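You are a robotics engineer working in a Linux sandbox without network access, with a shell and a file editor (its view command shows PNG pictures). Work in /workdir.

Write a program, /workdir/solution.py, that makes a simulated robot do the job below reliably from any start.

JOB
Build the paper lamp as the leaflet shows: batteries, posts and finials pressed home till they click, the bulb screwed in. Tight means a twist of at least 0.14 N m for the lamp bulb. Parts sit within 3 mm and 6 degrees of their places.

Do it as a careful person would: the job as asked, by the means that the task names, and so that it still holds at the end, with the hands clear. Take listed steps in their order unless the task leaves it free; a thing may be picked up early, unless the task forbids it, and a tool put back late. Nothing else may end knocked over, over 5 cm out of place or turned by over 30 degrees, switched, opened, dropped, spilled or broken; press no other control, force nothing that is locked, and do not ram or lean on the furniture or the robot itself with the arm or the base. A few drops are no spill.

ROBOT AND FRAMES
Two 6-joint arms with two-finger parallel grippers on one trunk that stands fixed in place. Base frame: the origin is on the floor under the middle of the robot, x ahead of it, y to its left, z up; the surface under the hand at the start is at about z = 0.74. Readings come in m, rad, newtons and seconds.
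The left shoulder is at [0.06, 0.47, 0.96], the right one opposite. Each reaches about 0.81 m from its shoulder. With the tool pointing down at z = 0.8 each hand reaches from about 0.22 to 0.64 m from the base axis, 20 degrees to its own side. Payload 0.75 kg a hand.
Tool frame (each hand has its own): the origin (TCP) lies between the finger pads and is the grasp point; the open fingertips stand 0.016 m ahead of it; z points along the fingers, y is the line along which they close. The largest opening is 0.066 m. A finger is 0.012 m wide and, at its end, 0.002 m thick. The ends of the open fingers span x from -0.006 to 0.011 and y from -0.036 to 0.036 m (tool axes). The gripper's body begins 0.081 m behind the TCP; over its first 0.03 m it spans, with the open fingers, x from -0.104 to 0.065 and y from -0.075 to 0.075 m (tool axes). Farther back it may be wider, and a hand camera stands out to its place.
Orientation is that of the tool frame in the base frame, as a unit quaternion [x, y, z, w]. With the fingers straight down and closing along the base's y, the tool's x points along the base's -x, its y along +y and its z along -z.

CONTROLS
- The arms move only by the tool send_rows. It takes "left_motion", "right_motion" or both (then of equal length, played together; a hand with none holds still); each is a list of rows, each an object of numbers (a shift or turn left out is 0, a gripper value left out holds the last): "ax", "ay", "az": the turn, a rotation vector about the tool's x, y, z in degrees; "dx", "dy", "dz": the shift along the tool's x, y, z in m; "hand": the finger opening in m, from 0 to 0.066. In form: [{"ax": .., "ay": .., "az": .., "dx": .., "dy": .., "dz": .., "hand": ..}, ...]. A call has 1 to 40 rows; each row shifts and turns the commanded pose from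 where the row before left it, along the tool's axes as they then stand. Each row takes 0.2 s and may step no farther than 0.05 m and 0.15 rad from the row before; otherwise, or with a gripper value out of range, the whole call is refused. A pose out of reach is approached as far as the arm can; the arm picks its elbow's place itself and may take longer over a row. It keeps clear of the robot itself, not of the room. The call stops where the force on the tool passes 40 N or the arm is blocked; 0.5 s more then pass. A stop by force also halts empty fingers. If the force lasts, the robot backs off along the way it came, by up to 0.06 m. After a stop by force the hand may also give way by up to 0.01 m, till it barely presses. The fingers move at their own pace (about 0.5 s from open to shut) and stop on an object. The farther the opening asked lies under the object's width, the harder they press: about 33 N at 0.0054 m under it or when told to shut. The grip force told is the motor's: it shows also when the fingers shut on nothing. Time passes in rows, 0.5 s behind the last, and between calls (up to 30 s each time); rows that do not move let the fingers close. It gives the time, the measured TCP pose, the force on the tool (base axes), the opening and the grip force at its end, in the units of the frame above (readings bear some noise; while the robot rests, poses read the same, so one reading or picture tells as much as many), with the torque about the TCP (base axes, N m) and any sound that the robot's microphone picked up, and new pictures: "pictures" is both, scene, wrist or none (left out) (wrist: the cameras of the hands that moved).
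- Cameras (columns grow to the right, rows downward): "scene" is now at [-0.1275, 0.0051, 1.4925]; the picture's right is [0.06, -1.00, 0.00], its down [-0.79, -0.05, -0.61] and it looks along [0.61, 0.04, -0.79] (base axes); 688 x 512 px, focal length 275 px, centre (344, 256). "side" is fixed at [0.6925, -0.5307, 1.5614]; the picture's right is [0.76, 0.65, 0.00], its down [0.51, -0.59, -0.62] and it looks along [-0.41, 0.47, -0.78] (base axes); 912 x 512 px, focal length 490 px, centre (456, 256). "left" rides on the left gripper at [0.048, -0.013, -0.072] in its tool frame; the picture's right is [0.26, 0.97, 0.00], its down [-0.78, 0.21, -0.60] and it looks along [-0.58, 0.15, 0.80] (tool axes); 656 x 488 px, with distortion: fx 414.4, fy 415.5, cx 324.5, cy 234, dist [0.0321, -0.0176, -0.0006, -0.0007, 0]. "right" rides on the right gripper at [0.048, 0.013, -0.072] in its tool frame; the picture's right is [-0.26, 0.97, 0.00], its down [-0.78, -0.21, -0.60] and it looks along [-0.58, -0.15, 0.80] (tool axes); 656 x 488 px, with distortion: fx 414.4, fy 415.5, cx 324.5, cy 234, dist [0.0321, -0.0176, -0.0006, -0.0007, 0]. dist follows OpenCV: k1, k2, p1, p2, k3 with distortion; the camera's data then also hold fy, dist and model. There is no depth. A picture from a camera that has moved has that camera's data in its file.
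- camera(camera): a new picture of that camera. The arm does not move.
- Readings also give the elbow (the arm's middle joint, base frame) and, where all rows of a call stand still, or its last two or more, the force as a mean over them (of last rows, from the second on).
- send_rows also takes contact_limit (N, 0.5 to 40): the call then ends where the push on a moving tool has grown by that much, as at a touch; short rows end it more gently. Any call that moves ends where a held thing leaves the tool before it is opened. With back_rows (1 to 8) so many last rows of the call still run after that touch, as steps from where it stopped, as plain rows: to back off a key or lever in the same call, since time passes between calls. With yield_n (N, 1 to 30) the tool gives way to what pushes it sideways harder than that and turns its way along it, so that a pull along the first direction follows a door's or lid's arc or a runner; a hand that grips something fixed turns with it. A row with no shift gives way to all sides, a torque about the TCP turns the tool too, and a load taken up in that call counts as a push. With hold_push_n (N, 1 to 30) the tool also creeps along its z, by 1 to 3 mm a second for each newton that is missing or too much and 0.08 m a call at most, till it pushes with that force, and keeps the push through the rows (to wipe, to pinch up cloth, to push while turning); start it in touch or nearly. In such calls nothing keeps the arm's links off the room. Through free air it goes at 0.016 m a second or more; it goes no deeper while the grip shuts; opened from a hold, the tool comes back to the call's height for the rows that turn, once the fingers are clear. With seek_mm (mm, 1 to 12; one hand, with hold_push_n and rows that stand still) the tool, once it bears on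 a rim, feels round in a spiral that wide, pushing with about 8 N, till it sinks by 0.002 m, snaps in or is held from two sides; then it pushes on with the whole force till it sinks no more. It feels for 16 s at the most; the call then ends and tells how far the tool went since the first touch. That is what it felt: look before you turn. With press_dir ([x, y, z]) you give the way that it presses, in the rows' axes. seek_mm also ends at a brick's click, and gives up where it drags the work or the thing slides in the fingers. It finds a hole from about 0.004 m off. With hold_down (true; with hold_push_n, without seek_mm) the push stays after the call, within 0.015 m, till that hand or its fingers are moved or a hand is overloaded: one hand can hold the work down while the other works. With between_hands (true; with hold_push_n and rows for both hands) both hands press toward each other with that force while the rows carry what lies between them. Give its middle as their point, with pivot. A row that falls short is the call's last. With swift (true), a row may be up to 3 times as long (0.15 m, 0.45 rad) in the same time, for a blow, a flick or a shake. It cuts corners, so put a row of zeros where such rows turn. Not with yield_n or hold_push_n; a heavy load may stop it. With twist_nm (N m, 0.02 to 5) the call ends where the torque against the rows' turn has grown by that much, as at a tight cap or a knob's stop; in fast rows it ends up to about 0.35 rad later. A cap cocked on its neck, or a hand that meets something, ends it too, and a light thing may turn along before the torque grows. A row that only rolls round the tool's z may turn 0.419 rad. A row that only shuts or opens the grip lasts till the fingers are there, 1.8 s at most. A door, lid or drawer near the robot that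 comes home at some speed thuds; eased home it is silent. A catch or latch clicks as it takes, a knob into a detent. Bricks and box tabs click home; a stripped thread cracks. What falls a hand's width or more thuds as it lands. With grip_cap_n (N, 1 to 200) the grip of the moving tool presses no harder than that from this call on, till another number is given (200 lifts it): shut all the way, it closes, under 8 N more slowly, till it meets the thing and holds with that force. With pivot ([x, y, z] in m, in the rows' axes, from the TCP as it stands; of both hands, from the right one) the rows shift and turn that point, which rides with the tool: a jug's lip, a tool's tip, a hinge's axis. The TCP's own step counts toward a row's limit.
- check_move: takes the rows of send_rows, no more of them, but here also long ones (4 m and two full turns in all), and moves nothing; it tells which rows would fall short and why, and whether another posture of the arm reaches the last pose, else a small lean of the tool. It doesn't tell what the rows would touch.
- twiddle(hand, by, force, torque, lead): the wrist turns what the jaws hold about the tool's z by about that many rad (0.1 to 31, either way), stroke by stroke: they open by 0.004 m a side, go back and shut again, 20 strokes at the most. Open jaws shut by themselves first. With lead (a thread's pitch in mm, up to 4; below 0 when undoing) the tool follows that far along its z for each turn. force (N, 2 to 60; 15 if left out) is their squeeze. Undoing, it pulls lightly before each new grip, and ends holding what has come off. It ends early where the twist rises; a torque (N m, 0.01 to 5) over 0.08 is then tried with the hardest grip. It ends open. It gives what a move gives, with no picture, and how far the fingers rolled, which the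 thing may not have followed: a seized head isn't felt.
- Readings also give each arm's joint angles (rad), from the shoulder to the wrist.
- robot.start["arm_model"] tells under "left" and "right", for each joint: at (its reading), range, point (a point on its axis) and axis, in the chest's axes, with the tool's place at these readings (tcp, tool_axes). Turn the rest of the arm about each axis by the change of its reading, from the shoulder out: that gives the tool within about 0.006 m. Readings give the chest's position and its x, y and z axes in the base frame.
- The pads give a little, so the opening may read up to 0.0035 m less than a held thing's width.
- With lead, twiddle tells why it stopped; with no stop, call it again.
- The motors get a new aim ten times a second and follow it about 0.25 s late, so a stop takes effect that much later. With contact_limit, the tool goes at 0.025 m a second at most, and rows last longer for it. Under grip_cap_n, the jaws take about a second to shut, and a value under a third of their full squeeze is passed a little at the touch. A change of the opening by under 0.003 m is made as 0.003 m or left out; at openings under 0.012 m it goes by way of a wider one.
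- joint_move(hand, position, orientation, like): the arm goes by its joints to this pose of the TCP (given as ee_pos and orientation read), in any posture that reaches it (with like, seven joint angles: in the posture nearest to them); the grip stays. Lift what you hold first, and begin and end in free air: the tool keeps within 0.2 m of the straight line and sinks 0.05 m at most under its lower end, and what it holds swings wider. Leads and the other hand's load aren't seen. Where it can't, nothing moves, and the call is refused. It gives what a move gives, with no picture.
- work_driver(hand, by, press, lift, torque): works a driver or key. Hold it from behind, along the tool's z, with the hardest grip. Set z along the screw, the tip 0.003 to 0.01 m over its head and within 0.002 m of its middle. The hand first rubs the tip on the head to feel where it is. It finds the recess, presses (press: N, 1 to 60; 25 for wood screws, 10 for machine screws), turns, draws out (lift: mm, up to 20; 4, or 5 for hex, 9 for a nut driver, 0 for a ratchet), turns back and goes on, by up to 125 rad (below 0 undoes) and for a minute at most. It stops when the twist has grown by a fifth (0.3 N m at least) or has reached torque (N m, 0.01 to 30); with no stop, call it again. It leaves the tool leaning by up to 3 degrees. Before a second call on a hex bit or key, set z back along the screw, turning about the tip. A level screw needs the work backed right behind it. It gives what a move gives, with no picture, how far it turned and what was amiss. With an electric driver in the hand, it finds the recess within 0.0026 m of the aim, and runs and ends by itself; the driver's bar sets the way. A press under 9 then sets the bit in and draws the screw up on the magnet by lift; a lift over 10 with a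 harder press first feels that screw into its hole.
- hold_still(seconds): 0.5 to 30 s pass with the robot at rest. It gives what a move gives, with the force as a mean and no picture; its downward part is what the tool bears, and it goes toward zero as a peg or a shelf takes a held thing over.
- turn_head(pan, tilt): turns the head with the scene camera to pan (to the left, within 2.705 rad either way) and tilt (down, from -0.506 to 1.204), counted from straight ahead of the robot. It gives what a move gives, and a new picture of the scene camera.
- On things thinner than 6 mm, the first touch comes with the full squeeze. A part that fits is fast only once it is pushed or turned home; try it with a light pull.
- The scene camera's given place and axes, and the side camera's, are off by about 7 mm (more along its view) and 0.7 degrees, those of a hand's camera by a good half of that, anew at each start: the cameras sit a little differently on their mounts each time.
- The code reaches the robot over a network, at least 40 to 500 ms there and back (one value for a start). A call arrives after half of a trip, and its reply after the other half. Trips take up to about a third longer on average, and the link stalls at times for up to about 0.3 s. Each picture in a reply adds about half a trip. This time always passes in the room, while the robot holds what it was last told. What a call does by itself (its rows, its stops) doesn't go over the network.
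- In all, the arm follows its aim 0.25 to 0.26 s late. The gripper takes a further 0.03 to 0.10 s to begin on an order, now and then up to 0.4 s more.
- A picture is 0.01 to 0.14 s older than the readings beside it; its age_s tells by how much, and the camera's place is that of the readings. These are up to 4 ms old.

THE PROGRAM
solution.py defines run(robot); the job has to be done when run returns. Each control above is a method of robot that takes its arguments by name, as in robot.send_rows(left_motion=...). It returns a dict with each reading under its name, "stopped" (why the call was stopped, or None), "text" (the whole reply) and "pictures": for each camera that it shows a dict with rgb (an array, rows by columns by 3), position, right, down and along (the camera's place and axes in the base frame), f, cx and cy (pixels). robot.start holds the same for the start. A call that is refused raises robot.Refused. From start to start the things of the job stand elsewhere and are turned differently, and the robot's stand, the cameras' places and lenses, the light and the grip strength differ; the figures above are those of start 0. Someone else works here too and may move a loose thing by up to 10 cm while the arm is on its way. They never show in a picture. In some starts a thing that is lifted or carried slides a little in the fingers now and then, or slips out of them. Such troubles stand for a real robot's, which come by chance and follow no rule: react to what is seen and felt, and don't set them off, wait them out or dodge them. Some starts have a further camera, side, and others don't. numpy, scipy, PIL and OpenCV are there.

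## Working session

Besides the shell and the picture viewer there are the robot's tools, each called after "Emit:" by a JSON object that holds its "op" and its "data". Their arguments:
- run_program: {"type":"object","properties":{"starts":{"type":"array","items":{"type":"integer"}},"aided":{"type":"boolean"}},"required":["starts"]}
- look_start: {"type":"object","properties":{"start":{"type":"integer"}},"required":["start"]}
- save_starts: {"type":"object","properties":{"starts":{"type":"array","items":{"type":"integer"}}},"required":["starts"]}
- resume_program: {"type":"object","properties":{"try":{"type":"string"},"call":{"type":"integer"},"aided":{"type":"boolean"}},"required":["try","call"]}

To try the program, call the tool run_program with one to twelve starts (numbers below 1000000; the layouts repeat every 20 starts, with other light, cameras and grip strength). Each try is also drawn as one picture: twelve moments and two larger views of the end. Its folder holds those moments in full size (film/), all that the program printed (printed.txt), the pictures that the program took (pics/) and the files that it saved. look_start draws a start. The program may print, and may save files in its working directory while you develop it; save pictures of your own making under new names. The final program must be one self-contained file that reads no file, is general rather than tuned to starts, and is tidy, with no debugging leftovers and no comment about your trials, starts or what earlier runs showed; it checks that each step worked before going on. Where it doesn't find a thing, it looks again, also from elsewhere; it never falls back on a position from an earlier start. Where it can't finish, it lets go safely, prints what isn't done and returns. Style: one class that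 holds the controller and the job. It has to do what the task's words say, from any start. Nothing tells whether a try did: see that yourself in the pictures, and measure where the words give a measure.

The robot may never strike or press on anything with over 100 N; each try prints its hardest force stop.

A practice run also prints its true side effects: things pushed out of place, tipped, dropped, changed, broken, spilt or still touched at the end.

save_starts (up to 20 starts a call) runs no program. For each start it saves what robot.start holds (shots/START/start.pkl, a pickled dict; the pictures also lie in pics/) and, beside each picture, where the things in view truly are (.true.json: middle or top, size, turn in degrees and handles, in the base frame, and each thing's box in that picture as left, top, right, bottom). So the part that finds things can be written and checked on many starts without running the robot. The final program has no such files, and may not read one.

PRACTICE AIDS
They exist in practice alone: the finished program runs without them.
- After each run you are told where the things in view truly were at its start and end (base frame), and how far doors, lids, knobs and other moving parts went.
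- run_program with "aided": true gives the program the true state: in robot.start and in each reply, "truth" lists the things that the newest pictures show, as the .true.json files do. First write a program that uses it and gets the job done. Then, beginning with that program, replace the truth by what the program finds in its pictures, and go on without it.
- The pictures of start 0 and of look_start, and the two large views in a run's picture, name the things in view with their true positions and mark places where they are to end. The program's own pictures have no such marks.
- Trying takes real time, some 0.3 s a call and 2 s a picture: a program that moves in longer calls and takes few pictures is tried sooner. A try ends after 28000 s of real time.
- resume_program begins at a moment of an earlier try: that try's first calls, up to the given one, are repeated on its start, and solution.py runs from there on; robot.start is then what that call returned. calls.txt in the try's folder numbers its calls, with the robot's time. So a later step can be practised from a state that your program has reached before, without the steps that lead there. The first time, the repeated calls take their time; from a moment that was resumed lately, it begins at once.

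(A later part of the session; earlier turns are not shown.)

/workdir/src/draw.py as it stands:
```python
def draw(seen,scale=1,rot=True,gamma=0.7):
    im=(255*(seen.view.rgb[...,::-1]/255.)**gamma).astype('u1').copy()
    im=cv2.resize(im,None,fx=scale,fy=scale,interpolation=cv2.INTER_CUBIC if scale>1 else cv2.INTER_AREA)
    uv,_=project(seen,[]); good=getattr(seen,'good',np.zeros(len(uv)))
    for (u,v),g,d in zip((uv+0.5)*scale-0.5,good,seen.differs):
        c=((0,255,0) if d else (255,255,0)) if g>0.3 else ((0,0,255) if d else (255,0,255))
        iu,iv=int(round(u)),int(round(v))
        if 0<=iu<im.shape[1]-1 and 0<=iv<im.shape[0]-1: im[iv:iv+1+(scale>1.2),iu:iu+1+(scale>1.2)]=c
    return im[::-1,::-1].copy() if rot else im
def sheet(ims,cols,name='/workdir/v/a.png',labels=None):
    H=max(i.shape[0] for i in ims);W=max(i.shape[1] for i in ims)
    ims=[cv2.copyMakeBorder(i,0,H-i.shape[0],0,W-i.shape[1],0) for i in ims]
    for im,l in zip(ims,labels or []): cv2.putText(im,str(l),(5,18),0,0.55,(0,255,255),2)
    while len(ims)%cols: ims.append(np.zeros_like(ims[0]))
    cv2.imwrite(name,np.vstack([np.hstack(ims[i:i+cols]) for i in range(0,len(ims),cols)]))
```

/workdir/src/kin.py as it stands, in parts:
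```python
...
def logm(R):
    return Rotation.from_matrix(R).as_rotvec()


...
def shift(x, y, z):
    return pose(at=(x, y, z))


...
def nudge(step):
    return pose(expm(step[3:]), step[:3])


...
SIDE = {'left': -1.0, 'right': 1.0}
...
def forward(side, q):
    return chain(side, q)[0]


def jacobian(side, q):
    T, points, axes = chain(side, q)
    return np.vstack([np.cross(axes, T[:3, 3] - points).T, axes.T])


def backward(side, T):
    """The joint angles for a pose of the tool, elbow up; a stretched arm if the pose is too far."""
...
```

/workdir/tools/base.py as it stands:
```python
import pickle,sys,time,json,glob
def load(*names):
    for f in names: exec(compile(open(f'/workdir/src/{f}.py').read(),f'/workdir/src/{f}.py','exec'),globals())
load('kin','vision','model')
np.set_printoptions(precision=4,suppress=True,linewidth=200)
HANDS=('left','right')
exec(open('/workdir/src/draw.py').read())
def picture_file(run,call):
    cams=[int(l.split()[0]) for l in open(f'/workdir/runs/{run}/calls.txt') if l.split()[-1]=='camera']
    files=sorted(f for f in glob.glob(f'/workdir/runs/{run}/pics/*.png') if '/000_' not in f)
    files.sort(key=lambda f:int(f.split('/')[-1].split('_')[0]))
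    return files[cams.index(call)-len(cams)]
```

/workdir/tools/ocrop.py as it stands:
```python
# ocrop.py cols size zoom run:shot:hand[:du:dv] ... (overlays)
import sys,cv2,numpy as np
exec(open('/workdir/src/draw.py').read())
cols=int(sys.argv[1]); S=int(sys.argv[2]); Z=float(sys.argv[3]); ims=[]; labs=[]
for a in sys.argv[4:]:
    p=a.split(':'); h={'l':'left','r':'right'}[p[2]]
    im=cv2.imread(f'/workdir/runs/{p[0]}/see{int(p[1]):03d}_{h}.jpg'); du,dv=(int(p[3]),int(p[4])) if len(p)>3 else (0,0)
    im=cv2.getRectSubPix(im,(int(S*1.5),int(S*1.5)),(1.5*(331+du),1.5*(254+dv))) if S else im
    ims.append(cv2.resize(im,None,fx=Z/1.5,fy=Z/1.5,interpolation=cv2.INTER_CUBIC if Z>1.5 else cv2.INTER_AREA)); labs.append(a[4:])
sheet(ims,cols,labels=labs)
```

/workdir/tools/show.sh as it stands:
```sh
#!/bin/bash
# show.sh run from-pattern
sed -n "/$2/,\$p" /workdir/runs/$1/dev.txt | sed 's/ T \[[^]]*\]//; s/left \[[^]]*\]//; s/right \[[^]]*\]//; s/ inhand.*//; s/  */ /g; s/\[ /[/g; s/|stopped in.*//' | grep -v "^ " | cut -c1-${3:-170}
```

View /workdir/start0/pics/000_side.png

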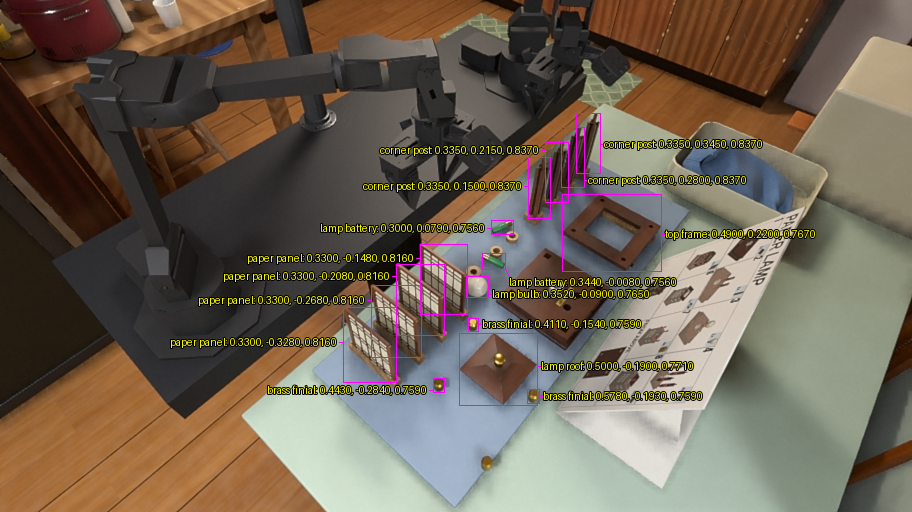

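```bash
cd /workdir && cat tools/crop.py; tools/show.sh 009_start2 "plan" 200 | head -40; python3 tools/ocrop.py 2 0 1 009_start2:18:r 009_start2:19:r 009_start2:20:r 009_start2:21:r; ls runs/009_start2 | head -50; python3 -c "
import json;print(json.dumps(json.load(open('/workdir/shots/0/pics/000_side.true.json')))[:3500])"
```

```text
# crop.py cols size zoom run:shot:hand[:du:dv[:raw]] ...
import sys,cv2,numpy as np,pickle,glob
exec(open('/workdir/tools/base.py').read())
cols=int(sys.argv[1]); S=int(sys.argv[2]); Z=float(sys.argv[3]); ims=[]; labs=[]
for a in sys.argv[4:]:
    p=a.split(':'); run,shot,h=p[0],int(p[1]),{'l':'left','r':'right'}[p[2]]
    L=[l for l in pickle.load(open(f'/workdir/runs/{run}/log.pkl','rb')) if l.get('shot')==shot][0]
    v=[v for v in L['views'] if v['h']==h][0]
    f=picture_file(run,v['call'])
    im=cv2.imread(f)[::-1,::-1]; du,dv=(int(p[3]),int(p[4])) if len(p)>3 else (0,0)
    im=(255*(im/255.)**0.6).astype('u1')
    im=cv2.getRectSubPix(im,(S,S),(331+du,254+dv)); ims.append(cv2.resize(im,None,fx=Z,fy=Z,interpolation=cv2.INTER_CUBIC)); labs.append(a[4:])
sheet(ims,cols,labels=labs)
[47 83] plan 20 [0. 0.8253 -0.5646] 0.4834 0.005973
[50 94] see 16 [0.65 542.71] frame [0.64 176.21] [0. -0. 0. -0.1 -0. -0.1]
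[52 97] at part left at [-60.4 221.1 25.3] miss [-0.2 -0.4 0.6] [-3. -2. 5.] F [-12.3, 5.8, 6.3] w 0.05 0.1
[53 98] closed left at [-58.3 219.9 25. ] miss [1.9 -1.6 0.4] [-1. -3. 8.] F [-4.6, 2.9, 4.0] w 0.0302 32.9
[54 100] lifted left at [-60.9 220.4 48.4] F [3.7, -0.9, -11.5] w 0.0302 32.6
[55 100] see 17 [0.67 325.73] frame [0.54 88.65] [0.8 0.3 1.3 -1.5 -7.6 -16.2]
[55 100] frame off [-0. 220.5 -129.1] axis [10. -8. 1000.]
[59 110] see 18 [0.79 1378.19] frame [0.79 525.49] [0.9 0. -0.6 -2.3 2.7 20.5]
[59 110] frame off [2.7 0.4 37.7] axis [-9. -13. 1000.]
[62 117] see 19 [0.74 1284.45] frame [0.62 590.6 ] [-0. 0. -0. 0. -0.2 -0.4]
[62 117] frame off [2.4 -0.3 37.2] axis [-9. -14. 1000.]
[65 121] see 20 [0.78 1132.77] frame [0.66 464.48] [0. 0. -0. -0.1 0.2 0.1]
[65 121] frame off [2.3 -0.3 36.5] axis [-9. -14. 1000.]
[68 125] see 21 [0.78 1037.35] frame [0.63 384.46] [0. 0.1 -0. -0.2 0.1 -0.2]
[68 125] frame off [2.3 -0.4 36.1] axis [-8. -15. 1000.]
[68 125] cpu 13.65 real 190.8 MB 183
calls.txt
dev.txt
film
film.png
log.pkl
pics
printed.txt
see001_left.jpg
see002_left.jpg
see003_left.jpg
see004_left.jpg
see005_left.jpg
see006_left.jpg
see007_left.jpg
see008_right.jpg
see009_right.jpg
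see010_right.jpg
see011_right.jpg
see012_right.jpg
see013_right.jpg
see014_right.jpg
see015_left.jpg
see016_left.jpg
see017_left.jpg
see018_left.jpg
see018_right.jpg
see019_left.jpg
see019_right.jpg
see020_left.jpg
see020_right.jpg
see021_left.jpg
see021_right.jpg
solution.py
{"time_s": 0.0, "things": [{"name": "paper panel", "centre": [0.33, -0.148, 0.816], "size": [0.108, 0.005, 0.134], "yaw": 0.0, "tilt": 2, "foot_top_z": [0.749, 0.883], "box": [420, 244, 467, 314]}, {"name": "paper panel", "centre": [0.33, -0.208, 0.816], "size": [0.108, 0.005, 0.134], "yaw": 0.0, "tilt": 2, "foot_top_z": [0.749, 0.883], "box": [396, 264, 444, 335]}, {"name": "paper panel", "centre": [0.33, -0.268, 0.816], "size": [0.108, 0.005, 0.134], "yaw": 0.0, "tilt": 2, "foot_top_z": [0.749, 0.883], "box": [371, 285, 421, 357]}, {"name": "paper panel", "centre": [0.33, -0.328, 0.816], "size": [0.108, 0.005, 0.134], "yaw": 0.0, "tilt": 2, "foot_top_z": [0.749, 0.883], "box": [343, 307, 396, 382]}, {"name": "top frame", "centre": [0.49, 0.22, 0.767], "size": [0.152, 0.152, 0.012], "yaw": -90.0, "tilt": 0, "foot_top_z": [0.761, 0.773], "box": [562, 194, 661, 271]}, {"name": "lamp roof", "centre": [0.5, -0.19, 0.771], "size": [0.098, 0.098, 0.044], "yaw": -90.0, "tilt": 0, "foot_top_z": [0.749, 0.793], "box": [459, 333, 537, 405]}, {"name": "lamp battery", "centre": [0.3, 0.079, 0.756], "size": [0.014, 0.014, 0.05], "yaw": -19.0, "tilt": 90, "foot_top_z": [0.748, 0.764], "box": [491, 220, 513, 234]}, {"name": "lamp battery", "centre": [0.344, -0.008, 0.756], "size": [0.014, 0.014, 0.05], "yaw": -82.0, "tilt": 90, "foot_top_z": [0.748, 0.764], "box": [482, 253, 505, 269]}, {"name": "lamp bulb", "centre": [0.352, -0.09, 0.765], "size": [0.04, 0.04, 0.07], "yaw": 142.0, "tilt": 73, "foot_top_z": [0.731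, 0.799], "box": [466, 276, 488, 297]}, {"name": "corner post", "centre": [0.335, 0.15, 0.837], "size": [0.02, 0.02, 0.175], "yaw": -90.0, "tilt": 0, "foot_top_z": [0.75, 0.925], "box": [528, 157, 550, 218]}, {"name": "brass finial", "centre": [0.443, -0.284, 0.759], "size": [0.018, 0.018, 0.021], "yaw": 18.0, "tilt": 0, "foot_top_z": [0.749, 0.77], "box": [433, 378, 444, 392]}, {"name": "corner post", "centre": [0.335, 0.215, 0.837], "size": [0.02, 0.02, 0.175], "yaw": -90.0, "tilt": 0, "foot_top_z": [0.75, 0.925], "box": [545, 142, 568, 202]}, {"name": "brass finial", "centre": [0.578, -0.193, 0.759], "size": [0.018, 0.018, 0.021], "yaw": 75.0, "tilt": 0, "foot_top_z": [0.749, 0.77], "box": [527, 389, 539, 403]}, {"name": "corner post", "centre": [0.335, 0.28, 0.837], "size": [0.02, 0.02, 0.175], "yaw": -90.0, "tilt": 0, "foot_top_z": [0.75, 0.925], "box": [561, 127, 584, 187]}, {"name": "brass finial", "centre": [0.411, -0.154, 0.759], "size": [0.018, 0.018, 0.021], "yaw": -73.0, "tilt": 0, "foot_top_z": [0.749, 0.77], "box": [468, 318, 478, 331]}, {"name": "corner post", "centre": [0.335, 0.345, 0.837], "size": [0.02, 0.02, 0.175], "yaw": -90.0, "tilt": 0, "foot_top_z": [0.75, 0.925], "box": [576, 113, 600, 173]}]}
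```

View /workdir/v/a.png

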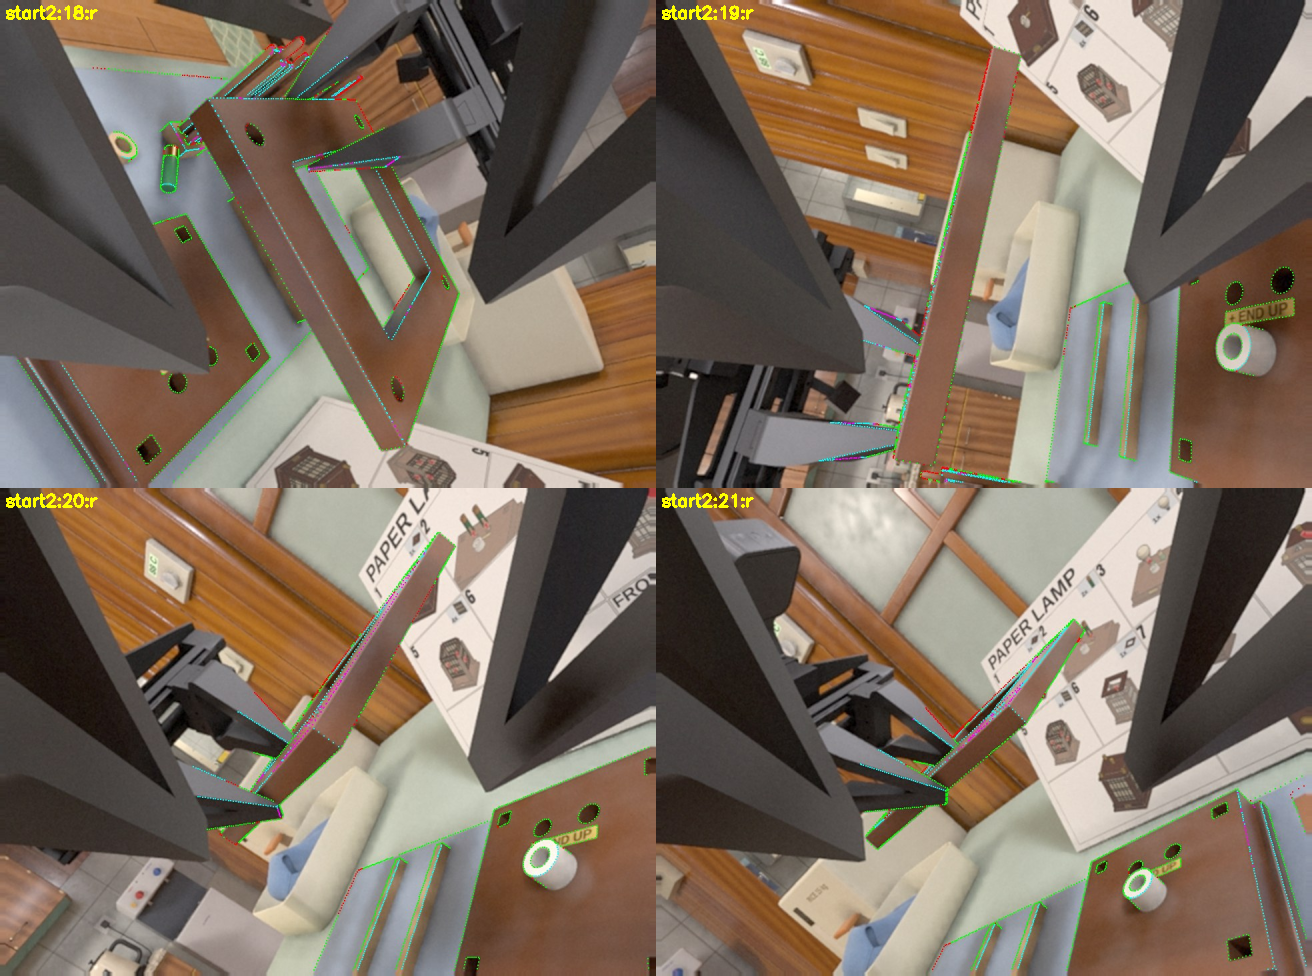

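```bash
cd /workdir && ls v pics runs/002_start1/pics | head -80; cat src/exp1.py src/exp2.py | head -60
```

```text
pics:

runs/002_start1/pics:
000_left.json
000_left.png
000_right.json
000_right.png
000_scene.json
000_scene.png
000_side.json
000_side.png

v:
a.png
b.png
c.png
sheet0.png
sheet1.png
sheet2.png
def run(robot):
    x=X(robot)
    print(os.getcwd(),os.cpu_count(),os.path.exists('/workdir/src/kin.py'))
    t=time.time(); a=np.random.rand(1000,1000); a@a; print('matmul',time.time()-t)
    t=time.time(); sum(i*i for i in range(3000000)); print('py',time.time()-t)
    rng=np.random.default_rng(1)
    x.go('left',pose(ori(-20,10),[0.35,0.3,1.1]))
    h='right'
    T=pose(ori(40,15),[0.42,-0.1,1.02]); x.go(h,T)
    r=robot.hold_still(seconds=2); x.rec(h,r,'hold'); print(x.meas(h)[:3,3]-T[:3,3])
    for ax in (2,0):
        for k,n in ((-1,8),(1,10)):
            for i in range(n):
                T=T.copy(); T[ax,3]+=k*0.002; x.go(h,T,tag='step')
    for i in range(25):
        D=pose(expm(rng.normal(size=3)*0.15)@ori(40,15),np.array([0.40,-0.14,1.03])+rng.normal(size=3)*0.03); x.go(h,D,tag='rand',still=2*(i%2))
    print(robot.check_move(right_motion=[dict(dx=-0.02)]*20)['text'])
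    x.save()
def run(robot):
    quiet()
    x=X(robot)
    for h,sg in (('left',1),('right',-1)):
        x.jgo(h,pose(ori(-sg*20,10),[0.35,sg*0.3,1.1]))
    for w in (0.066,0.04,0.02,0.0):
        x.go('right',pose(ori(0,10),[0.55,-0.33,0.98]),hand=w,still=3,pic='wrist',tag='finger')
        x.go('left',pose(ori(-20,10),[0.50,0.1,1.02]),hand=w,still=3,pic='wrist',tag='finger')
    x.jgo('right',pose(ori(20,10),[0.35,-0.3,1.1]),hand=0.066)
    P=np.array([0.36,0.14,1.05])
    x.jgo('right',camview('right',P+[0,0,0.06],0.27,85,5))
    for roll,w in ((0,.066),(45,.066),(90,.066),(135,.066),(90,0.),(0,0.),(-45,0.),(-90,0.),(-90,0.066)):
        x.jgo('left',pose(ori(-40,0,roll),P),hand=w,still=3); x.snap('right','grip')
    x.jgo('right',camview('right',P+[0,0,0.02],0.205,85,5))
    for roll,w in ((-50,0.02),(-5,0.02),(40,0.02),(40,0.0),(85,0.066)):
        x.jgo('left',pose(ori(-40,0,roll),P),hand=w,still=3); x.snap('right','grip')
    for h,sg in (('left',1),('right',-1)):
        x.jgo(h,pose(ori(-sg*20,10),[0.3,sg*0.35,1.1]),hand=0.066)
    B=np.array([0.49,0,0.785])
    for h,sg in (('right',-1),('left',1)):
        for d,az,el,roll in ((0.30,45,58,0),(0.24,20,48,0),(0.24,70,55,0),(0.26,100,50,0),(0.22,0,45,0),(0.2,50,45,0),(0.25,-15,42,0),(0.24,45,60,0)):
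            T=camview(h,B,d,-sg*az,el,roll)
            if T[2,3]<0.85: T[2,3]=0.85
            x.jgo(h,T,pic='wrist',tag='base',still=2)
        x.jgo(h,pose(ori(-sg*30,0),[0.38,sg*0.08,1.05]))
        for tg,d,az,el in (([0.335,0,0.76],0.3,20,70),([0.335,0,0.76],0.24,10,70)):
            x.jgo(h,camview(h,tg,d,-sg*az,el),pic='wrist',tag='rings',still=2)
        x.jgo(h,pose(ori(-sg*30,0),[0.38,sg*0.08,1.05]))
        tg=[0.335,sg*0.21,0.87]
        for d,az,el in ((0.2,0,85),(0.2,0,55),(0.22,50,55),(0.22,-50,55),(0.26,0,35)):
            x.jgo(h,camview(h,tg,d,-sg*az,el),pic='wrist',tag='rack',still=2)
        tg=[0.49,sg*0.21,0.77]
        for d,az,el in ((0.33,0,80),(0.3,60,60)):
            x.jgo(h,camview(h,tg,d,-sg*az,el),pic='wrist',tag='far',still=2)
        x.jgo(h,pose(ori(-sg*20,10),[0.3,sg*0.35,1.1]))
    x.save()
```

```bash
cd /workdir && ls runs/003_start0/pics | head -100 | tr '\n' ' '; python3 - <<'E'
import cv2,numpy as np,glob
# find picture with most white-leaflet area
best=[]
for f in glob.glob('runs/00[3-9]*/pics/*.png'):
    if 'scene' in f or 'side' in f: continue
    im=cv2.imread(f,cv2.IMREAD_REDUCED_COLOR_4).astype(float)
    m=(im.min(2)>170)&(abs(im[...,2]-im[...,1]-6)<10)&(im[...,2]>im[...,0])
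    best.append((m.mean(),f))
best.sort(reverse=True); print(best[:8])
im=cv2.imread('start0/pics/000_scene.png'); cv2.imwrite('v/a.png',cv2.resize(cv2.imread('shots/1/pics/000_scene.png')[60:230,220:480],None,fx=4,fy=4,interpolation=cv2.INTER_CUBIC))
E
```

```text
000_left.json 000_left.png 000_right.json 000_right.png 000_scene.json 000_scene.png 000_side.json 000_side.png 002_right.json 002_right.png 004_right.json 004_right.png 005_right.json 005_right.png 006_right.json 006_right.png 008_right.json 008_right.png 009_right.json 009_right.png 012_right.json 012_right.png 015_right.json 015_right.png 018_right.json 018_right.png 020_left.json 020_left.png 022_left.json 022_left.png 025_left.json 025_left.png 025_scene.json 025_scene.png 026_scene.json 026_scene.png [(np.float64(0.20476809276289484), 'runs/005_start5/pics/005_left.png'), (np.float64(0.15098960415833668), 'runs/005_start5/pics/008_left.png'), (np.float64(0.14824070371851258), 'runs/003_start0/pics/002_right.png'), (np.float64(0.14724110355857656), 'runs/007_start2/pics/019_left.png'), (np.float64(0.14634146341463414), 'runs/005_start5/pics/091_left.png'), (np.float64(0.1452419032387045), 'runs/009_start5/pics/019_left.png'), (np.float64(0.1444922031187525), 'runs/009_start2/pics/019_left.png'), (np.float64(0.1443922431027589), 'runs/007_start5/pics/020_left.png')]
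```

```bash
cd /workdir && python3 - <<'E'
import cv2,numpy as np
exec(open('src/draw.py').read())
ims=[cv2.imread(f)[::-1,::-1].copy() for f in ['runs/005_start5/pics/005_left.png','runs/005_start5/pics/008_left.png','runs/003_start0/pics/002_right.png','runs/007_start2/pics/019_left.png']]
sheet(ims,2)
E
```

```text
(no output)
```

View /workdir/v/a.png

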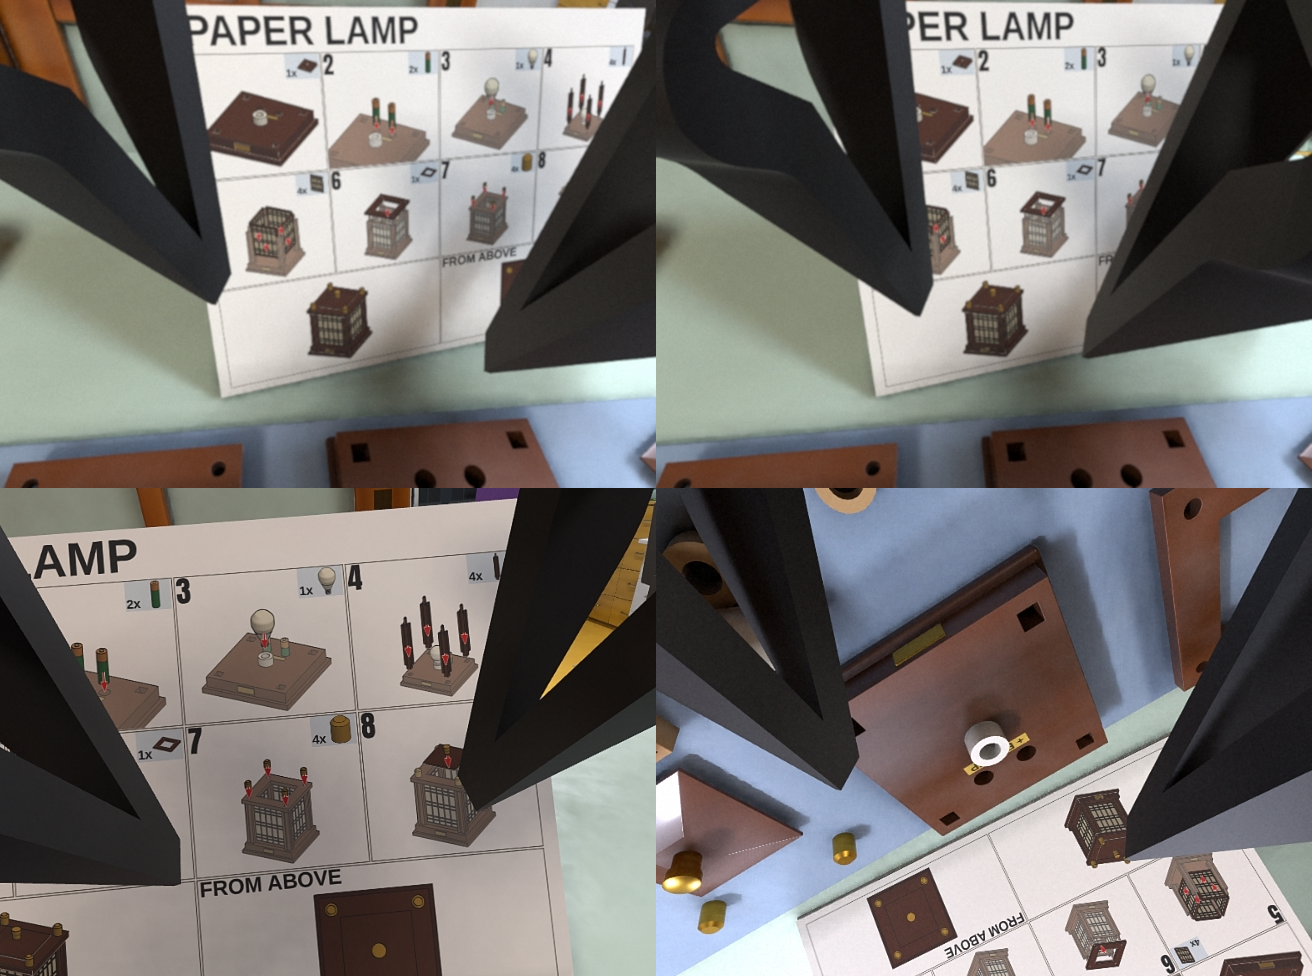

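```bash
cd /workdir && cat tools/servo.py; cat tools/lagfit2.py | head -40; python3 - <<'E'
import pickle,numpy as np
exec(open('tools/base.py').read())
import glob
# true command by integrating rows from the start; reset on stops
for run in ['009_start0','009_start1','009_start2','009_start5']:
    L=[l for l in pickle.load(open(f'runs/{run}/log.pkl','rb')) if 'rows' in l]
    for h in HANDS:
        s=SIDE[h]; T=None; X=[];Y=[]
        for l in L:
            if l['h']!=h: continue
            if T is None: T=forward(s,l['aim0'])
            if 'hold_push_n' in l['o']: break
            for r in l['rows']:
                d=np.array([r.get(k,0) for k in('dx','dy','dz','ax','ay','az')],float); d[3:]=np.radians(d[3:]); T=T@nudge(d)
            if 'commanded pose' in l['r']['text']: T=forward(s,l['q']); continue
            aim=backward(s,T); J=jacobian(s,l['q']); tau=-J.T@np.r_[l['r'][h+'_force'],l['r'][h+'_wrist_torque']]
            X.append(aim-l['q']); Y.append(tau)
        X=np.array(X);Y=np.array(Y)
        k=[np.polyfit(X[:,j],Y[:,j],1) for j in range(6)]
        print(run,h,len(X),'K',np.array([a[0] for a in k]).round(1),'off',np.array([a[1] for a in k]).round(2),'res',np.array([np.std(Y[:,j]-np.polyval(k[j],X[:,j])) for j in range(6)]).round(2),'sdX',(X.std(0)*1e3).round(1),'mX',(X.mean(0)*1e3).round(1))
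E
```

```text
exec(open('/workdir/tools/base.py').read())
for c,(st,h) in enumerate(((17,'right'),)):
    L=pickle.load(open(f'/workdir/runs/006_start{st}/log.pkl','rb'))
    L=[l for l in L if 'rows' in l and l['h']==h][:48]
    s=SIDE[h]; T=forward(s,L[0]['aim0']); out=[]
    for l in L:
        a0=backward(s,T)
        for r in l['rows']:
            d=np.array([r.get(k,0) for k in('dx','dy','dz','ax','ay','az')],float); d[3:]=np.radians(d[3:]); T=T@nudge(d)
        aim=backward(s,T); out.append((aim-a0,l['q']-l['q0'],aim-l['q']))
        f=lambda v:' '.join(f'{x:4.0f}' for x in (v*1e3).clip(-99,99))
        print(f"{len(l['rows']):2d}",'daim',f(out[-1][0]),' dq',f(out[-1][1]),' lag',f(out[-1][2]),' pos',f((T-forward(s,l['q']))[:3,3]))
exec(open('tools/common.py').read())
D=pickle.load(open('lag.pkl','rb'))
m=[.8,.9,.9,0]
for j in range(6):
    print('joint',j+1)
    for run in sorted({d['run'] for d in D}):
      for h in HANDS:
        S=[d for d in D if d['run']==run and d['h']==h and np.abs(d['lag']).max()<0.06 and abs(d['dq'][j])>0.01]
        if len(S)<8: continue
        out=''
        for sg in (1,-1):
            s=[d for d in S if d['dq'][j]*sg>0]
            if not s: continue
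            g=np.array([d['G'][j]@m for d in s]); y=np.array([d['lag'][j] for d in s])*1e3; tau=np.array([d['tau'][j] for d in s])
            out+=f' | n{len(s):2d} lag {np.median(y):6.1f} ±{1.48*np.median(abs(y-np.median(y))):.1f} g {np.median(g):5.2f} tau {np.median(tau):5.2f}±{1.48*np.median(abs(tau-np.median(tau))):.2f}'
        print('  ',run[2:],h[0],out)
for j in (1,2,3,4):
    S=[d for d in D if d['run'][:3]=='005' and np.abs(d['lag']).max()<0.06 and abs(d['dq'][j])>0.02]
    for sg in (1,-1):
        s=[d for d in S if d['dq'][j]*sg>0]
        A=np.c_[[d['G'][j]@m for d in s],np.ones(len(s))]; y=np.array([d['lag'][j] for d in s])*1e3; w=np.ones(len(y))
        for it in range(10):
            c=np.linalg.solve((A.T*w)@A+1e-6*np.eye(2),(A.T*w)@y); r=y-A@c; w=1/(1+(r/2)**2)
        print(j+1,sg,len(s),c,1.48*np.median(abs(r)),A[:,0].min(),A[:,0].max())
009_start0 left 27 K [ 65.2  46.5 284.1  19.9  63.4   0. ] off [ 0.59 -0.34  0.35 -0.2  -0.23 -0.01] res [1.14 1.7  2.25 0.56 2.46 0.05] sdX [ 2.9 13.8  9.4  5.4  6.9  5.4] mX [-1.1  0.9 -3.1 -1.4 -3.1  0.3]
009_start0 right 26 K [ 91.5 135.  303.   40.3 207.1  14. ] off [ 0.    0.31  0.06 -0.12  0.06 -0.  ] res [1.36 2.14 2.21 0.61 1.95 0.09] sdX [ 3.9 23.   8.2  7.9  5.4 19.4] mX [-0.1  3.8 -0.7 -1.6 -4.  -6.4]
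009_start1 left 16 K [134.3  53.6 188.4  30.7 170.7   2.7] off [-1.1  -0.03  0.81  0.34  0.08 -0.  ] res [1.25 1.99 3.48 0.49 2.57 0.03] sdX [ 5.7 12.1  8.4  6.4  6.   8.3] mX [ 2.9  4.7 -2.3 -1.9 -1.9  1. ]
009_start1 right 24 K [ -34.5    7.6  412.7   30.8 -172.9    3.4] off [-0.53  0.38 -0.15 -0.26 -0.03  0.02] res [1.06 1.91 2.1  0.38 2.64 0.04] sdX [ 4.3 19.5  8.5  4.2  6.3  4. ] mX [-1.2 -8.5  1.4 10.7 -0.6 -3.6]
009_start2 left 19 K [ 53.5  58.7 324.  -25.   52.8   3.6] off [ 0.18 -0.54  0.27 -0.22 -0.26 -0.05] res [1.29 1.71 2.97 0.57 2.56 0.04] sdX [ 4.2 17.2  8.   7.1  5.1  8.4] mX [ 3.2 -1.8 -4.1 -7.8 -4.4  7.1]
009_start2 right 16 K [  22.5   25.6  180.8  -10.3 -137.2    0.9] off [ 0.2   0.12  0.86 -0.02 -0.58  0.01] res [1.38 1.61 1.99 0.62 1.92 0.05] sdX [ 4.8 16.6 15.8  4.9  9.1  9.4] mX [-1.4  3.8 -3.9  0.5 -0.8  0.6]
009_start5 left 29 K [ 62.3  62.1 194.6  14.7 -46.6  -1.1] off [-0.14  0.42 -0.36 -0.01 -0.35  0.  ] res [1.56 2.34 3.46 0.49 2.74 0.04] sdX [ 3.6 18.4  9.   7.   6.9  6.3] mX [ 1.2 -2.5  3.1 -3.8 -4.4  0.1]
009_start5 right 16 K [180.3  67.3 281.4  56.2 105.1  -0.3] off [-0.25 -0.37  1.22  0.13 -0.32  0.02] res [1.44 1.27 2.33 0.4  1.85 0.05] sdX [ 4.7 14.6  5.5  6.3  5.3  7.3] mX [-0.5  3.4 -5.7  1.9  0.2  0. ]
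```

```bash
cd /workdir && cat > tools/stiff.py <<'E'
import pickle,numpy as np
exec(open('tools/base.py').read())
for run in ['009_start0','009_start1','009_start5','007_start0','008_start0']:
    L=[l for l in pickle.load(open(f'runs/{run}/log.pkl','rb')) if 'rows' in l]
    for h in HANDS:
        s=SIDE[h]; T=None; D=[]
        for l in L:
            if l['h']!=h: continue
            if T is None: T=forward(s,l['aim0'])
            if 'hold_push_n' in l['o']: break
            for r in l['rows']:
                d=np.array([r.get(k,0) for k in('dx','dy','dz','ax','ay','az')],float); d[3:]=np.radians(d[3:]); T=T@nudge(d)
            if 'commanded pose' in l['r']['text']: T=forward(s,l['q']); continue
            D.append((jacobian(s,l['q']),backward(s,T)-l['q'],np.array(l['r'][h+'_force']),np.array(l['r'][h+'_wrist_torque'])))
        for name,f in (('pinvJv',lambda J:np.linalg.pinv(J[:3].T)),('full',lambda J:np.linalg.inv(J.T)[:3]),('damp',lambda J:(np.linalg.solve(J@J.T+0.05**2*np.eye(6),J))[:3])):
            A=np.vstack([np.c_[-f(J)*d,-f(J)] for J,d,F,M in D]); y=np.concatenate([F for J,d,F,M in D])
            c=np.linalg.solve(A.T@A+1e-7*np.eye(12),A.T@y); print(run,h,len(D),name,c[:6].round(0),c[6:].round(1),'res',np.std(y-A@c).round(2),'of',y.std().round(1))
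E
python3 tools/stiff.py
```

```text
009_start0 left 27 pinvJv [124. 124. 433. -85. 310.  -0.] [ 1.5 -0.6  1.2 -4.1 -0.4  0. ] res 4.07 of 8.1
009_start0 left 27 full [ 24. 153.  90.  25. -49. -54.] [ 1.   0.2  0.6 -1.4 -0.2 -1.4] res 3.87 of 8.1
009_start0 left 27 damp [ 35. 179. 142.  26. -28. -55.] [ 1.3  0.5  0.8 -1.9  0.3 -1.9] res 3.49 of 8.1
009_start0 right 26 pinvJv [123. 171. 360. 110. 256.   0.] [ 0.6 -0.4  0.8 -1.1 -1.2  0. ] res 4.49 of 8.5
009_start0 right 26 full [ 49. 137. 133.  -7. -43.  23.] [ 1.3  0.6  0.2 -2.3 -0.1 -1.7] res 3.39 of 8.5
009_start0 right 26 damp [ 59. 149. 168.  -9. -48.  20.] [ 1.4  0.7  0.2 -2.2 -0.  -1.7] res 3.24 of 8.5
009_start1 left 16 pinvJv [229. 132. 468. 244. 459.  -0.] [-1.6 -3.6  6.1  1.  -5.2  0. ] res 5.71 of 9.4
009_start1 left 16 full [ 129.  211.  113.  205. -110. -130.] [-0.9 -0.8  0.2  0.6  0.4  0.5] res 5.02 of 9.4
009_start1 left 16 damp [ 129.  227.  142.  134. -127. -118.] [-1.1 -0.9  0.3  0.9  0.4  0.8] res 5.25 of 9.4
009_start1 right 24 pinvJv [198. 131. 734. 243. 312.   0.] [-2.   1.1 -0.1  2.6 -0.1 -0. ] res 4.43 of 9.8
009_start1 right 24 full [  24.  116.  176.  -54. -131.  -45.] [ 0.3  0.8 -0.4 -0.2 -0.2 -0.4] res 3.78 of 9.8
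009_start1 right 24 damp [  36.  130.  205.  -13. -119.  -60.] [ 0.4  0.9 -0.5 -0.9 -0.3 -0.4] res 3.88 of 9.8
009_start5 left 29 pinvJv [251. 121. 540. 488. 356.   0.] [-0.7 -4.1  7.   3.9 -8.4 -0. ] res 6.8 of 9.3
009_start5 left 29 full [  49.  116.   99. -477.  -53.   92.] [-0.3  0.2 -0.6 -2.6 -0.9  0.3] res 6.65 of 9.3
009_start5 left 29 damp [  55.  130.  119. -449.  -42.   65.] [-0.4  0.2 -0.7 -2.4 -0.8  0.5] res 6.87 of 9.3
009_start5 right 16 pinvJv [258. 107. 172. 403. 266.   0.] [ 0.5 -2.8  2.7 -0.6 -4.4  0. ] res 4.81 of 6.6
009_start5 right 16 full [ 238.  106.   74. -104.   41. -131.] [-2.6 -0.1  0.4  4.7 -0.3  3.2] res 4.33 of 6.6
009_start5 right 16 damp [ 247.  118.   80.  -73.   51. -140.] [-2.9 -0.1  0.4  5.  -0.3  3.5] res 4.39 of 6.6
007_start0 left 25 pinvJv [ 96. 146. 370. 192. 218.   0.] [ 1.9  0.7  1.2 -3.6  1.5 -0. ] res 3.88 of 6.9
007_start0 left 25 full [ 78. 160. 190.  -3.  -2. -53.] [ 0.6  0.2  0.7 -1.2  0.1 -0.9] res 3.44 of 6.9
007_start0 left 25 damp [ 81. 172. 209.  -6.  -5. -52.] [ 0.8  0.2  0.7 -1.5  0.1 -1.1] res 3.43 of 6.9
007_start0 right 14 pinvJv [274.  66. 273.  71. 197.  -0.] [  2.4 -12.9  13.   -5.3 -19.9  -0. ] res 5.04 of 9.3
007_start0 right 14 full [-23. 193. 104. -48.  48.  86.] [ 1.   2.3  0.6 -2.4  2.2 -0.9] res 4.56 of 9.3
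007_start0 right 14 damp [ 12. 212. 127.  -2.  16.  46.] [ 1.   2.3  0.2 -2.2  1.9 -0.9] res 4.88 of 9.3
008_start0 left 2 pinvJv [  3. 113. -39.  -4. -18.   0.] [ 1.4  2.6  1.7 -2.5  5.4  0. ] res 0.0 of 5.5
008_start0 left 2 full [ -0. 163.  35.   0.   0.  -0.] [-0.6 -1.5  1.2 -0.4  0.1  0.2] res 0.0 of 5.5
008_start0 left 2 damp [ -0. 171.  36.   0.   0.   0.] [ 0.5 -1.9  1.  -2.6 -0.4 -1.4] res 0.0 of 5.5
008_start0 right 2 pinvJv [-33.   5. 376.  16. 270.   0.] [ 1.7  2.3 -1.2 -3.2  5.1 -0. ] res 0.0 of 5.3
008_start0 right 2 full [ -0. 235. 146.   0.   0.  -0.] [-1.2 -0.9  0.3 -0.6  0.2  0.7] res 0.0 of 5.3
008_start0 right 2 damp [  0. 250. 155.   0.   0.   0.] [ 0.9 -3.8 -2.4 -5.3 -2.7 -2.4] res 0.0 of 5.3
```

```bash
cd /workdir && cat > tools/servo.py <<'E'
exec(open('/workdir/tools/base.py').read())
run,h,a,b=sys.argv[1],sys.argv[2],int(sys.argv[3]),int(sys.argv[4])
L=pickle.load(open(f'/workdir/runs/{run}/log.pkl','rb'))
L=[l for l in L if 'rows' in l and l['h']==h]
s=SIDE[h]; T=forward(s,L[0]['aim0'])
for i,l in enumerate(L):
    a0=backward(s,T)
    for r in l['rows']:
        d=np.array([r.get(k,0) for k in('dx','dy','dz','ax','ay','az')],float); d[3:]=np.radians(d[3:]); T=T@nudge(d)
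    if 'commanded pose' in l['r']['text']: T=forward(s,l['q'])
    aim=backward(s,T)
    f=lambda v:' '.join(f'{x:3.0f}' for x in (v*1e3).clip(-99,99))
    if a<=i<b: print(f"{i:2d} {len(l['rows']):2d}",'daim',f(aim-a0),'|dq',f(l['q']-l['q0']),'|lag',f(aim-l['q']))
E
python3 tools/servo.py 009_start5 left 12 34; python3 tools/servo.py 009_start0 right 12 28; python3 tools/servo.py 009_start1 right 12 26
```

```text
12 21 daim  99  99 -99  99 -99 -99 |dq  99  99 -99  99 -99 -99 |lag   4   7   3   8 -10 -13
13  4 daim  34  72 -36  31 -48 -17 |dq  35  70 -34  31 -54 -19 |lag   4  15 -11   4  -1   1
14  1 daim   5  13 -14  -7   5  15 |dq   4  22 -26  -0   9  14 |lag   5   6   0  -3  -5   1
15  1 daim   1 -34  13  -2 -10  -0 |dq   0   0  -2  -7   1   3 |lag   5 -28  15   1 -17  -2
16  1 daim   0  -9  13   8  -7  -8 |dq   2  -1   2  -0  -4   0 |lag   3 -36  26  10 -19 -10
17  1 daim  -4  -8  12   5  -3  -3 |dq   1 -11  28   8 -19 -10 |lag  -1 -33  10   6  -3  -2
18  1 daim   0   0   0   0   0   0 |dq   0  -4   4  -0   3   4 |lag  -1 -30   6   6  -6  -6
19  7 daim  -1 -99 -27 -49  99  93 |dq  -4 -93 -15 -36  95  78 |lag   2 -38  -6  -6   2   8
20  6 daim -92 -99  99 -99 -99  99 |dq -90 -99  99 -99 -99  99 |lag  -1 -26  -0 -10  -3  11
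21  5 daim -99  99 -99  80  99 -99 |dq -99  99 -99  73  99 -91 |lag  -4  10  -5   1  -2  -5
22  3 daim  -0  40  30  13 -49 -32 |dq  -1  47   6  13 -39 -26 |lag  -3   4  19   2 -12 -10
23  1 daim   4   9  28  -0 -21 -16 |dq   1   6  20   6 -20 -24 |lag   1   9   8  -7  -4   1
24  1 daim   1  -0  -8  -4   6   9 |dq  -0   1   1   2  -2   0 |lag   2   8  -0 -13   4  10
25  1 daim   1   6  -5  -5  -0   7 |dq   2   9 -20 -12  10  11 |lag   2  12   0  -9  -0   8
26  1 daim  -4   5  13  10 -16 -12 |dq  -1   3  -0   6  -4   0 |lag  -2  14  13  -5 -11  -4
27  1 daim   4   5  -2  -6 -12  -9 |dq  -1  12 -10   0  -3  -4 |lag   4  14   6 -15 -13  -6
28  1 daim   2   5  12  -0  -7  -6 |dq   1   0   9   4 -14 -12 |lag   4  19   9 -18  -5   0
29  2 daim   4  -8  -6   4 -13   7 |dq   6  18 -17 -17  -5  15 |lag   0  -0   0  -0   0   0
12 19 daim -99  99 -99  99 -99 -99 |dq -99  99 -99  99 -99 -99 |lag   2  15 -10   2  -8   0
13 23 daim  99 -99  99  99 -99  99 |dq  99 -99  99  99 -99  99 |lag   2  15   6  13  -5 -14
14 65 daim  99  99 -99 -99  99 -99 |dq  99  99 -99 -99  99 -99 |lag  -1  11 -11   2  -3   3
15 98 daim -99 -99 -99  99  99  99 |dq -99 -99 -99  99  99  99 |lag  -1  16 -13   4  -7  -3
16 10 daim  78  22  99  99 -99 -99 |dq  74  20  99  99 -99 -99 |lag   2  10   5  -1  -5   5
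17  4 daim  71  85 -84  36 -60  15 |dq  67  78 -64  38 -57   5 |lag   5  10  -5   0  -8   6
18  1 daim   3 -34  -0  -8  -2   1 |dq   4   0  -1 -12  -7  12 |lag   4 -24  -4   4  -3  -5
19  1 daim  -4 -10  10   8  10 -11 |dq   0  -5   4  14   3 -22 |lag  -1 -30   2  -2   4   6
20  1 daim  -1  -6 -10  -9   2  11 |dq  -0  -7   1  -9   0  19 |lag  -2 -28  -9  -1   6  -3
21  1 daim   0   0   0   0   0   0 |dq   0  -7   8   4  -2  -8 |lag  -2 -26  -7   1   6  -3
22 16 daim -99  99  88  99  99 -99 |dq -99  99  79  99  99 -99 |lag  -0  11   5   0   3   1
23  3 daim  -3  55 -10  32   6 -55 |dq   0  38   0  42  11 -24 |lag  -3  28  -6  -9  -1 -30
24  3 daim  -4  38   5  -6  -8 -49 |dq  -1   1   4  12   3 -10 |lag  -7  58   8 -25 -12 -78
25  3 daim   7 -54 -17  27  15  76 |dq  -0   3  -9   2   2  -2 |lag   0  -0   0  -0  -0   0
26  3 daim  -5  50  18 -17 -15 -59 |dq  -0   1   3   7  -2  -2 |lag  -4  49  15 -24 -13 -57
27  2 daim   0   0   0   0   0   0 |dq  16 -33  66  99 -35 -99 |lag -21  78 -43 -99  22  41
12 15 daim  99  99 -99 -99 -25 -99 |dq  99  99 -99 -99 -19 -99 |lag   4   3   2  12  -6  -6
13  4 daim -10  -1  99  -5 -99  13 |dq  -6  10  99  -3 -99   8 |lag  -0  -1   8   9  -3  -1
14  1 daim  -4 -33  16   0 -16  -7 |dq  -4  -1   6  -1  -5  -4 |lag  -1 -33  18   9 -14  -4
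15  1 daim   0  -3   8   7  -4   8 |dq   0  -2   8   2  -4   2 |lag  -1 -34  18  15 -14   1
16  1 daim   0   0   0   0   0   0 |dq  -3  -4   9   4  -9   0 |lag   2 -30   9  11  -5   1
17  7 daim   0 -99 -12  -0  99 -21 |dq   1 -99  -1   1  99 -14 |lag   1 -40  -2   9   1  -6
18 24 daim -99 -99  99  99 -99 -99 |dq -99 -99  99  99 -99 -99 |lag  -2 -28   6  18  -0  -3
19  6 daim -99  99 -99 -92  99  55 |dq -99  99 -99 -91  99  52 |lag   0   9  -4  15   5  -0
20  3 daim   4  51 -12  28 -16 -46 |dq  -1  56 -15  28  -5 -41 |lag   5   4  -1  15  -6  -5
21  1 daim   4  16  -3  -1  -9 -15 |dq   2  14  -9  -5  -6  -5 |lag   6   7  -1  12  -2  -6
22  1 daim   2   4   9  -1  10  -4 |dq   3   3   4  -2   1  -9 |lag   5   8   3  14   7  -1
23  1 daim  -4   2 -10   9   3   6 |dq  -0   2  -0  14   3   0 |lag   1   9  -7   9   7   5
24  2 daim  -5  44 -27  22   4 -35 |dq  -4  56 -41  25  12 -25 |lag  -0   0   0   0   0  -0
25  1 daim   0   0   0   0   0   0 |dq   0   3  -9  -5   3   4 |lag   0   1  -0  -2  -1   2
```

```bash
cd /workdir && python3 - <<'E'
exec(open('/workdir/tools/base.py').read())
L=pickle.load(open('runs/009_start5/log.pkl','rb'))
L=[l for l in L if 'rows' in l]
# idle left arm while right moves
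for l in L:
    if l['h']=='right':
        r=l['r']; q=np.delete(r['left_joint angles'],2); T=shift(0.06,0.47,0.96)@forward(-1,q); R=Rotation.from_quat(r['left_orientation']).as_matrix()
        print(round(r['clock']),np.array(r['left_joint angles']),np.array(r['left_ee_pos']),((r['left_ee_pos']-T[:3,3])*1e3).round(1),(logm(T[:3,:3].T@R)*1e3).round(1))
print(L[-3]['r']['text'])
E
```

```text
7 [ 0.744 -0.475  0.     1.761  0.002  1.648  0.393] [0.24   0.3037 1.1431] [-0.2  0.1 -0. ] [ 0.6 -0.7 -1.6]
50 [ 0.754 -0.475  0.     1.758  0.     1.651  0.408] [0.2387 0.3027 1.1436] [ 0.1  0.4 -0.4] [ 0.4  1.2 -0.6]
51 [ 0.754 -0.475  0.     1.758  0.     1.651  0.408] [0.2386 0.3027 1.1435] [ 0.   0.4 -0.5] [ 0.4  1.2 -0.6]
54 [ 0.754 -0.475  0.     1.759  0.     1.649  0.408] [0.2386 0.3028 1.1433] [-0.2  0.7 -0.4] [ 0.   2.1 -0.6]
56 [ 0.754 -0.476  0.     1.759  0.     1.649  0.408] [0.2385 0.3028 1.1432] [-0.1  0.6 -0.8] [-0.7  1.  -0.5]
60 [ 0.754 -0.476  0.     1.761  0.     1.649  0.408] [0.2383 0.3029 1.1432] [-0.2  0.5 -0.1] [ 0.1 -0.8 -0.5]
65 [ 0.754 -0.478  0.     1.761 -0.002  1.649  0.408] [0.2381 0.303  1.1433] [-0.4  0.1 -0.5] [ 1.1  1.8 -0.3]
68 [ 0.754 -0.478  0.     1.761 -0.002  1.649  0.408] [0.2381 0.3031 1.1434] [-0.4  0.2 -0.4] [ 0.8 -0.1 -0.2]
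71 [ 0.754 -0.48   0.     1.761 -0.002  1.649  0.408] [0.2379 0.3029 1.1436] [-0.3 -0.3 -0.7] [-0.   1.7 -0.2]
75 [ 0.756 -0.48   0.     1.763 -0.002  1.648  0.408] [0.2378 0.303  1.1437] [-0.1  0.2  0. ] [-0.4 -1.3 -2. ]
79 [ 0.756 -0.48   0.     1.763 -0.002  1.648  0.408] [0.2377 0.3031 1.1438] [-0.2  0.3  0.1] [-0.4 -1.3 -2. ]
83 [ 0.756 -0.482  0.     1.763 -0.002  1.648  0.408] [0.2376 0.3031 1.144 ] [-0.   0.  -0.2] [-1.2  0.5 -2. ]
108 [ 0.827  0.475  0.     1.279  0.463  0.99  -0.925] [0.3879 0.0033 0.9781] [-0.5  0.4  0.2] [ 0.   1.  -0.9]
114 [ 0.827  0.471  0.     1.281  0.463  0.99  -0.925] [0.3881 0.0038 0.979 ] [ 0.   0.5 -0.4] [-1.6 -0.3 -0.9]
121 [ 0.826  0.468  0.     1.285  0.459  0.988 -0.92 ] [0.3883 0.0046 0.98  ] [-0.3  0.   0.6] [-1.  -1.1 -1.9]
138 [ 0.682  0.96   0.     0.819  0.546  1.112 -1.038] [0.4895 0.0014 0.8538] [ 0.1 -0.2  0.9] [-1.2 -0.3  0. ]
clock: 148.7
left_ee_pos: [0.4879, 0.0021, 0.8388]
left_orientation: [0.667, 0.69, -0.229, 0.165]
left_force: [-0.5, 2.0, 9.3]
left_wrist_torque: [0.22, 0.35, -0.17]
left_grip_width: 0.0387
left_grip_force: 14.0
left_joint angles: [0.682, 0.969, 0.0, 0.852, 0.555, 1.073, -1.063]
left_elbow: [0.278, 0.293, 1.0812]
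right_ee_pos: [0.3623, 0.0673, 0.8699]
right_orientation: [0.416, 0.661, 0.491, 0.386]
right_force: [-1.1, -4.4, 4.1]
right_wrist_torque: [-0.02, 0.1, 0.01]
right_grip_width: 0.0657
right_grip_force: 0.1
right_joint angles: [1.325, 0.845, 0.0, 1.461, -1.812, 0.988, -2.51]
right_elbow: [0.1241, -0.2141, 1.1151]
left joints allow a turn about the tool's z of: [1.92, -4.014]
chest position: [-0.0002, 0.0003, 0.96]
chest axes: [[1.0, 0.0, 0.0002], [0.0, 1.0, -0.0001], [-0.0002, 0.0001, 1.0]]
head pan, tilt: [0.063, 0.977]
```

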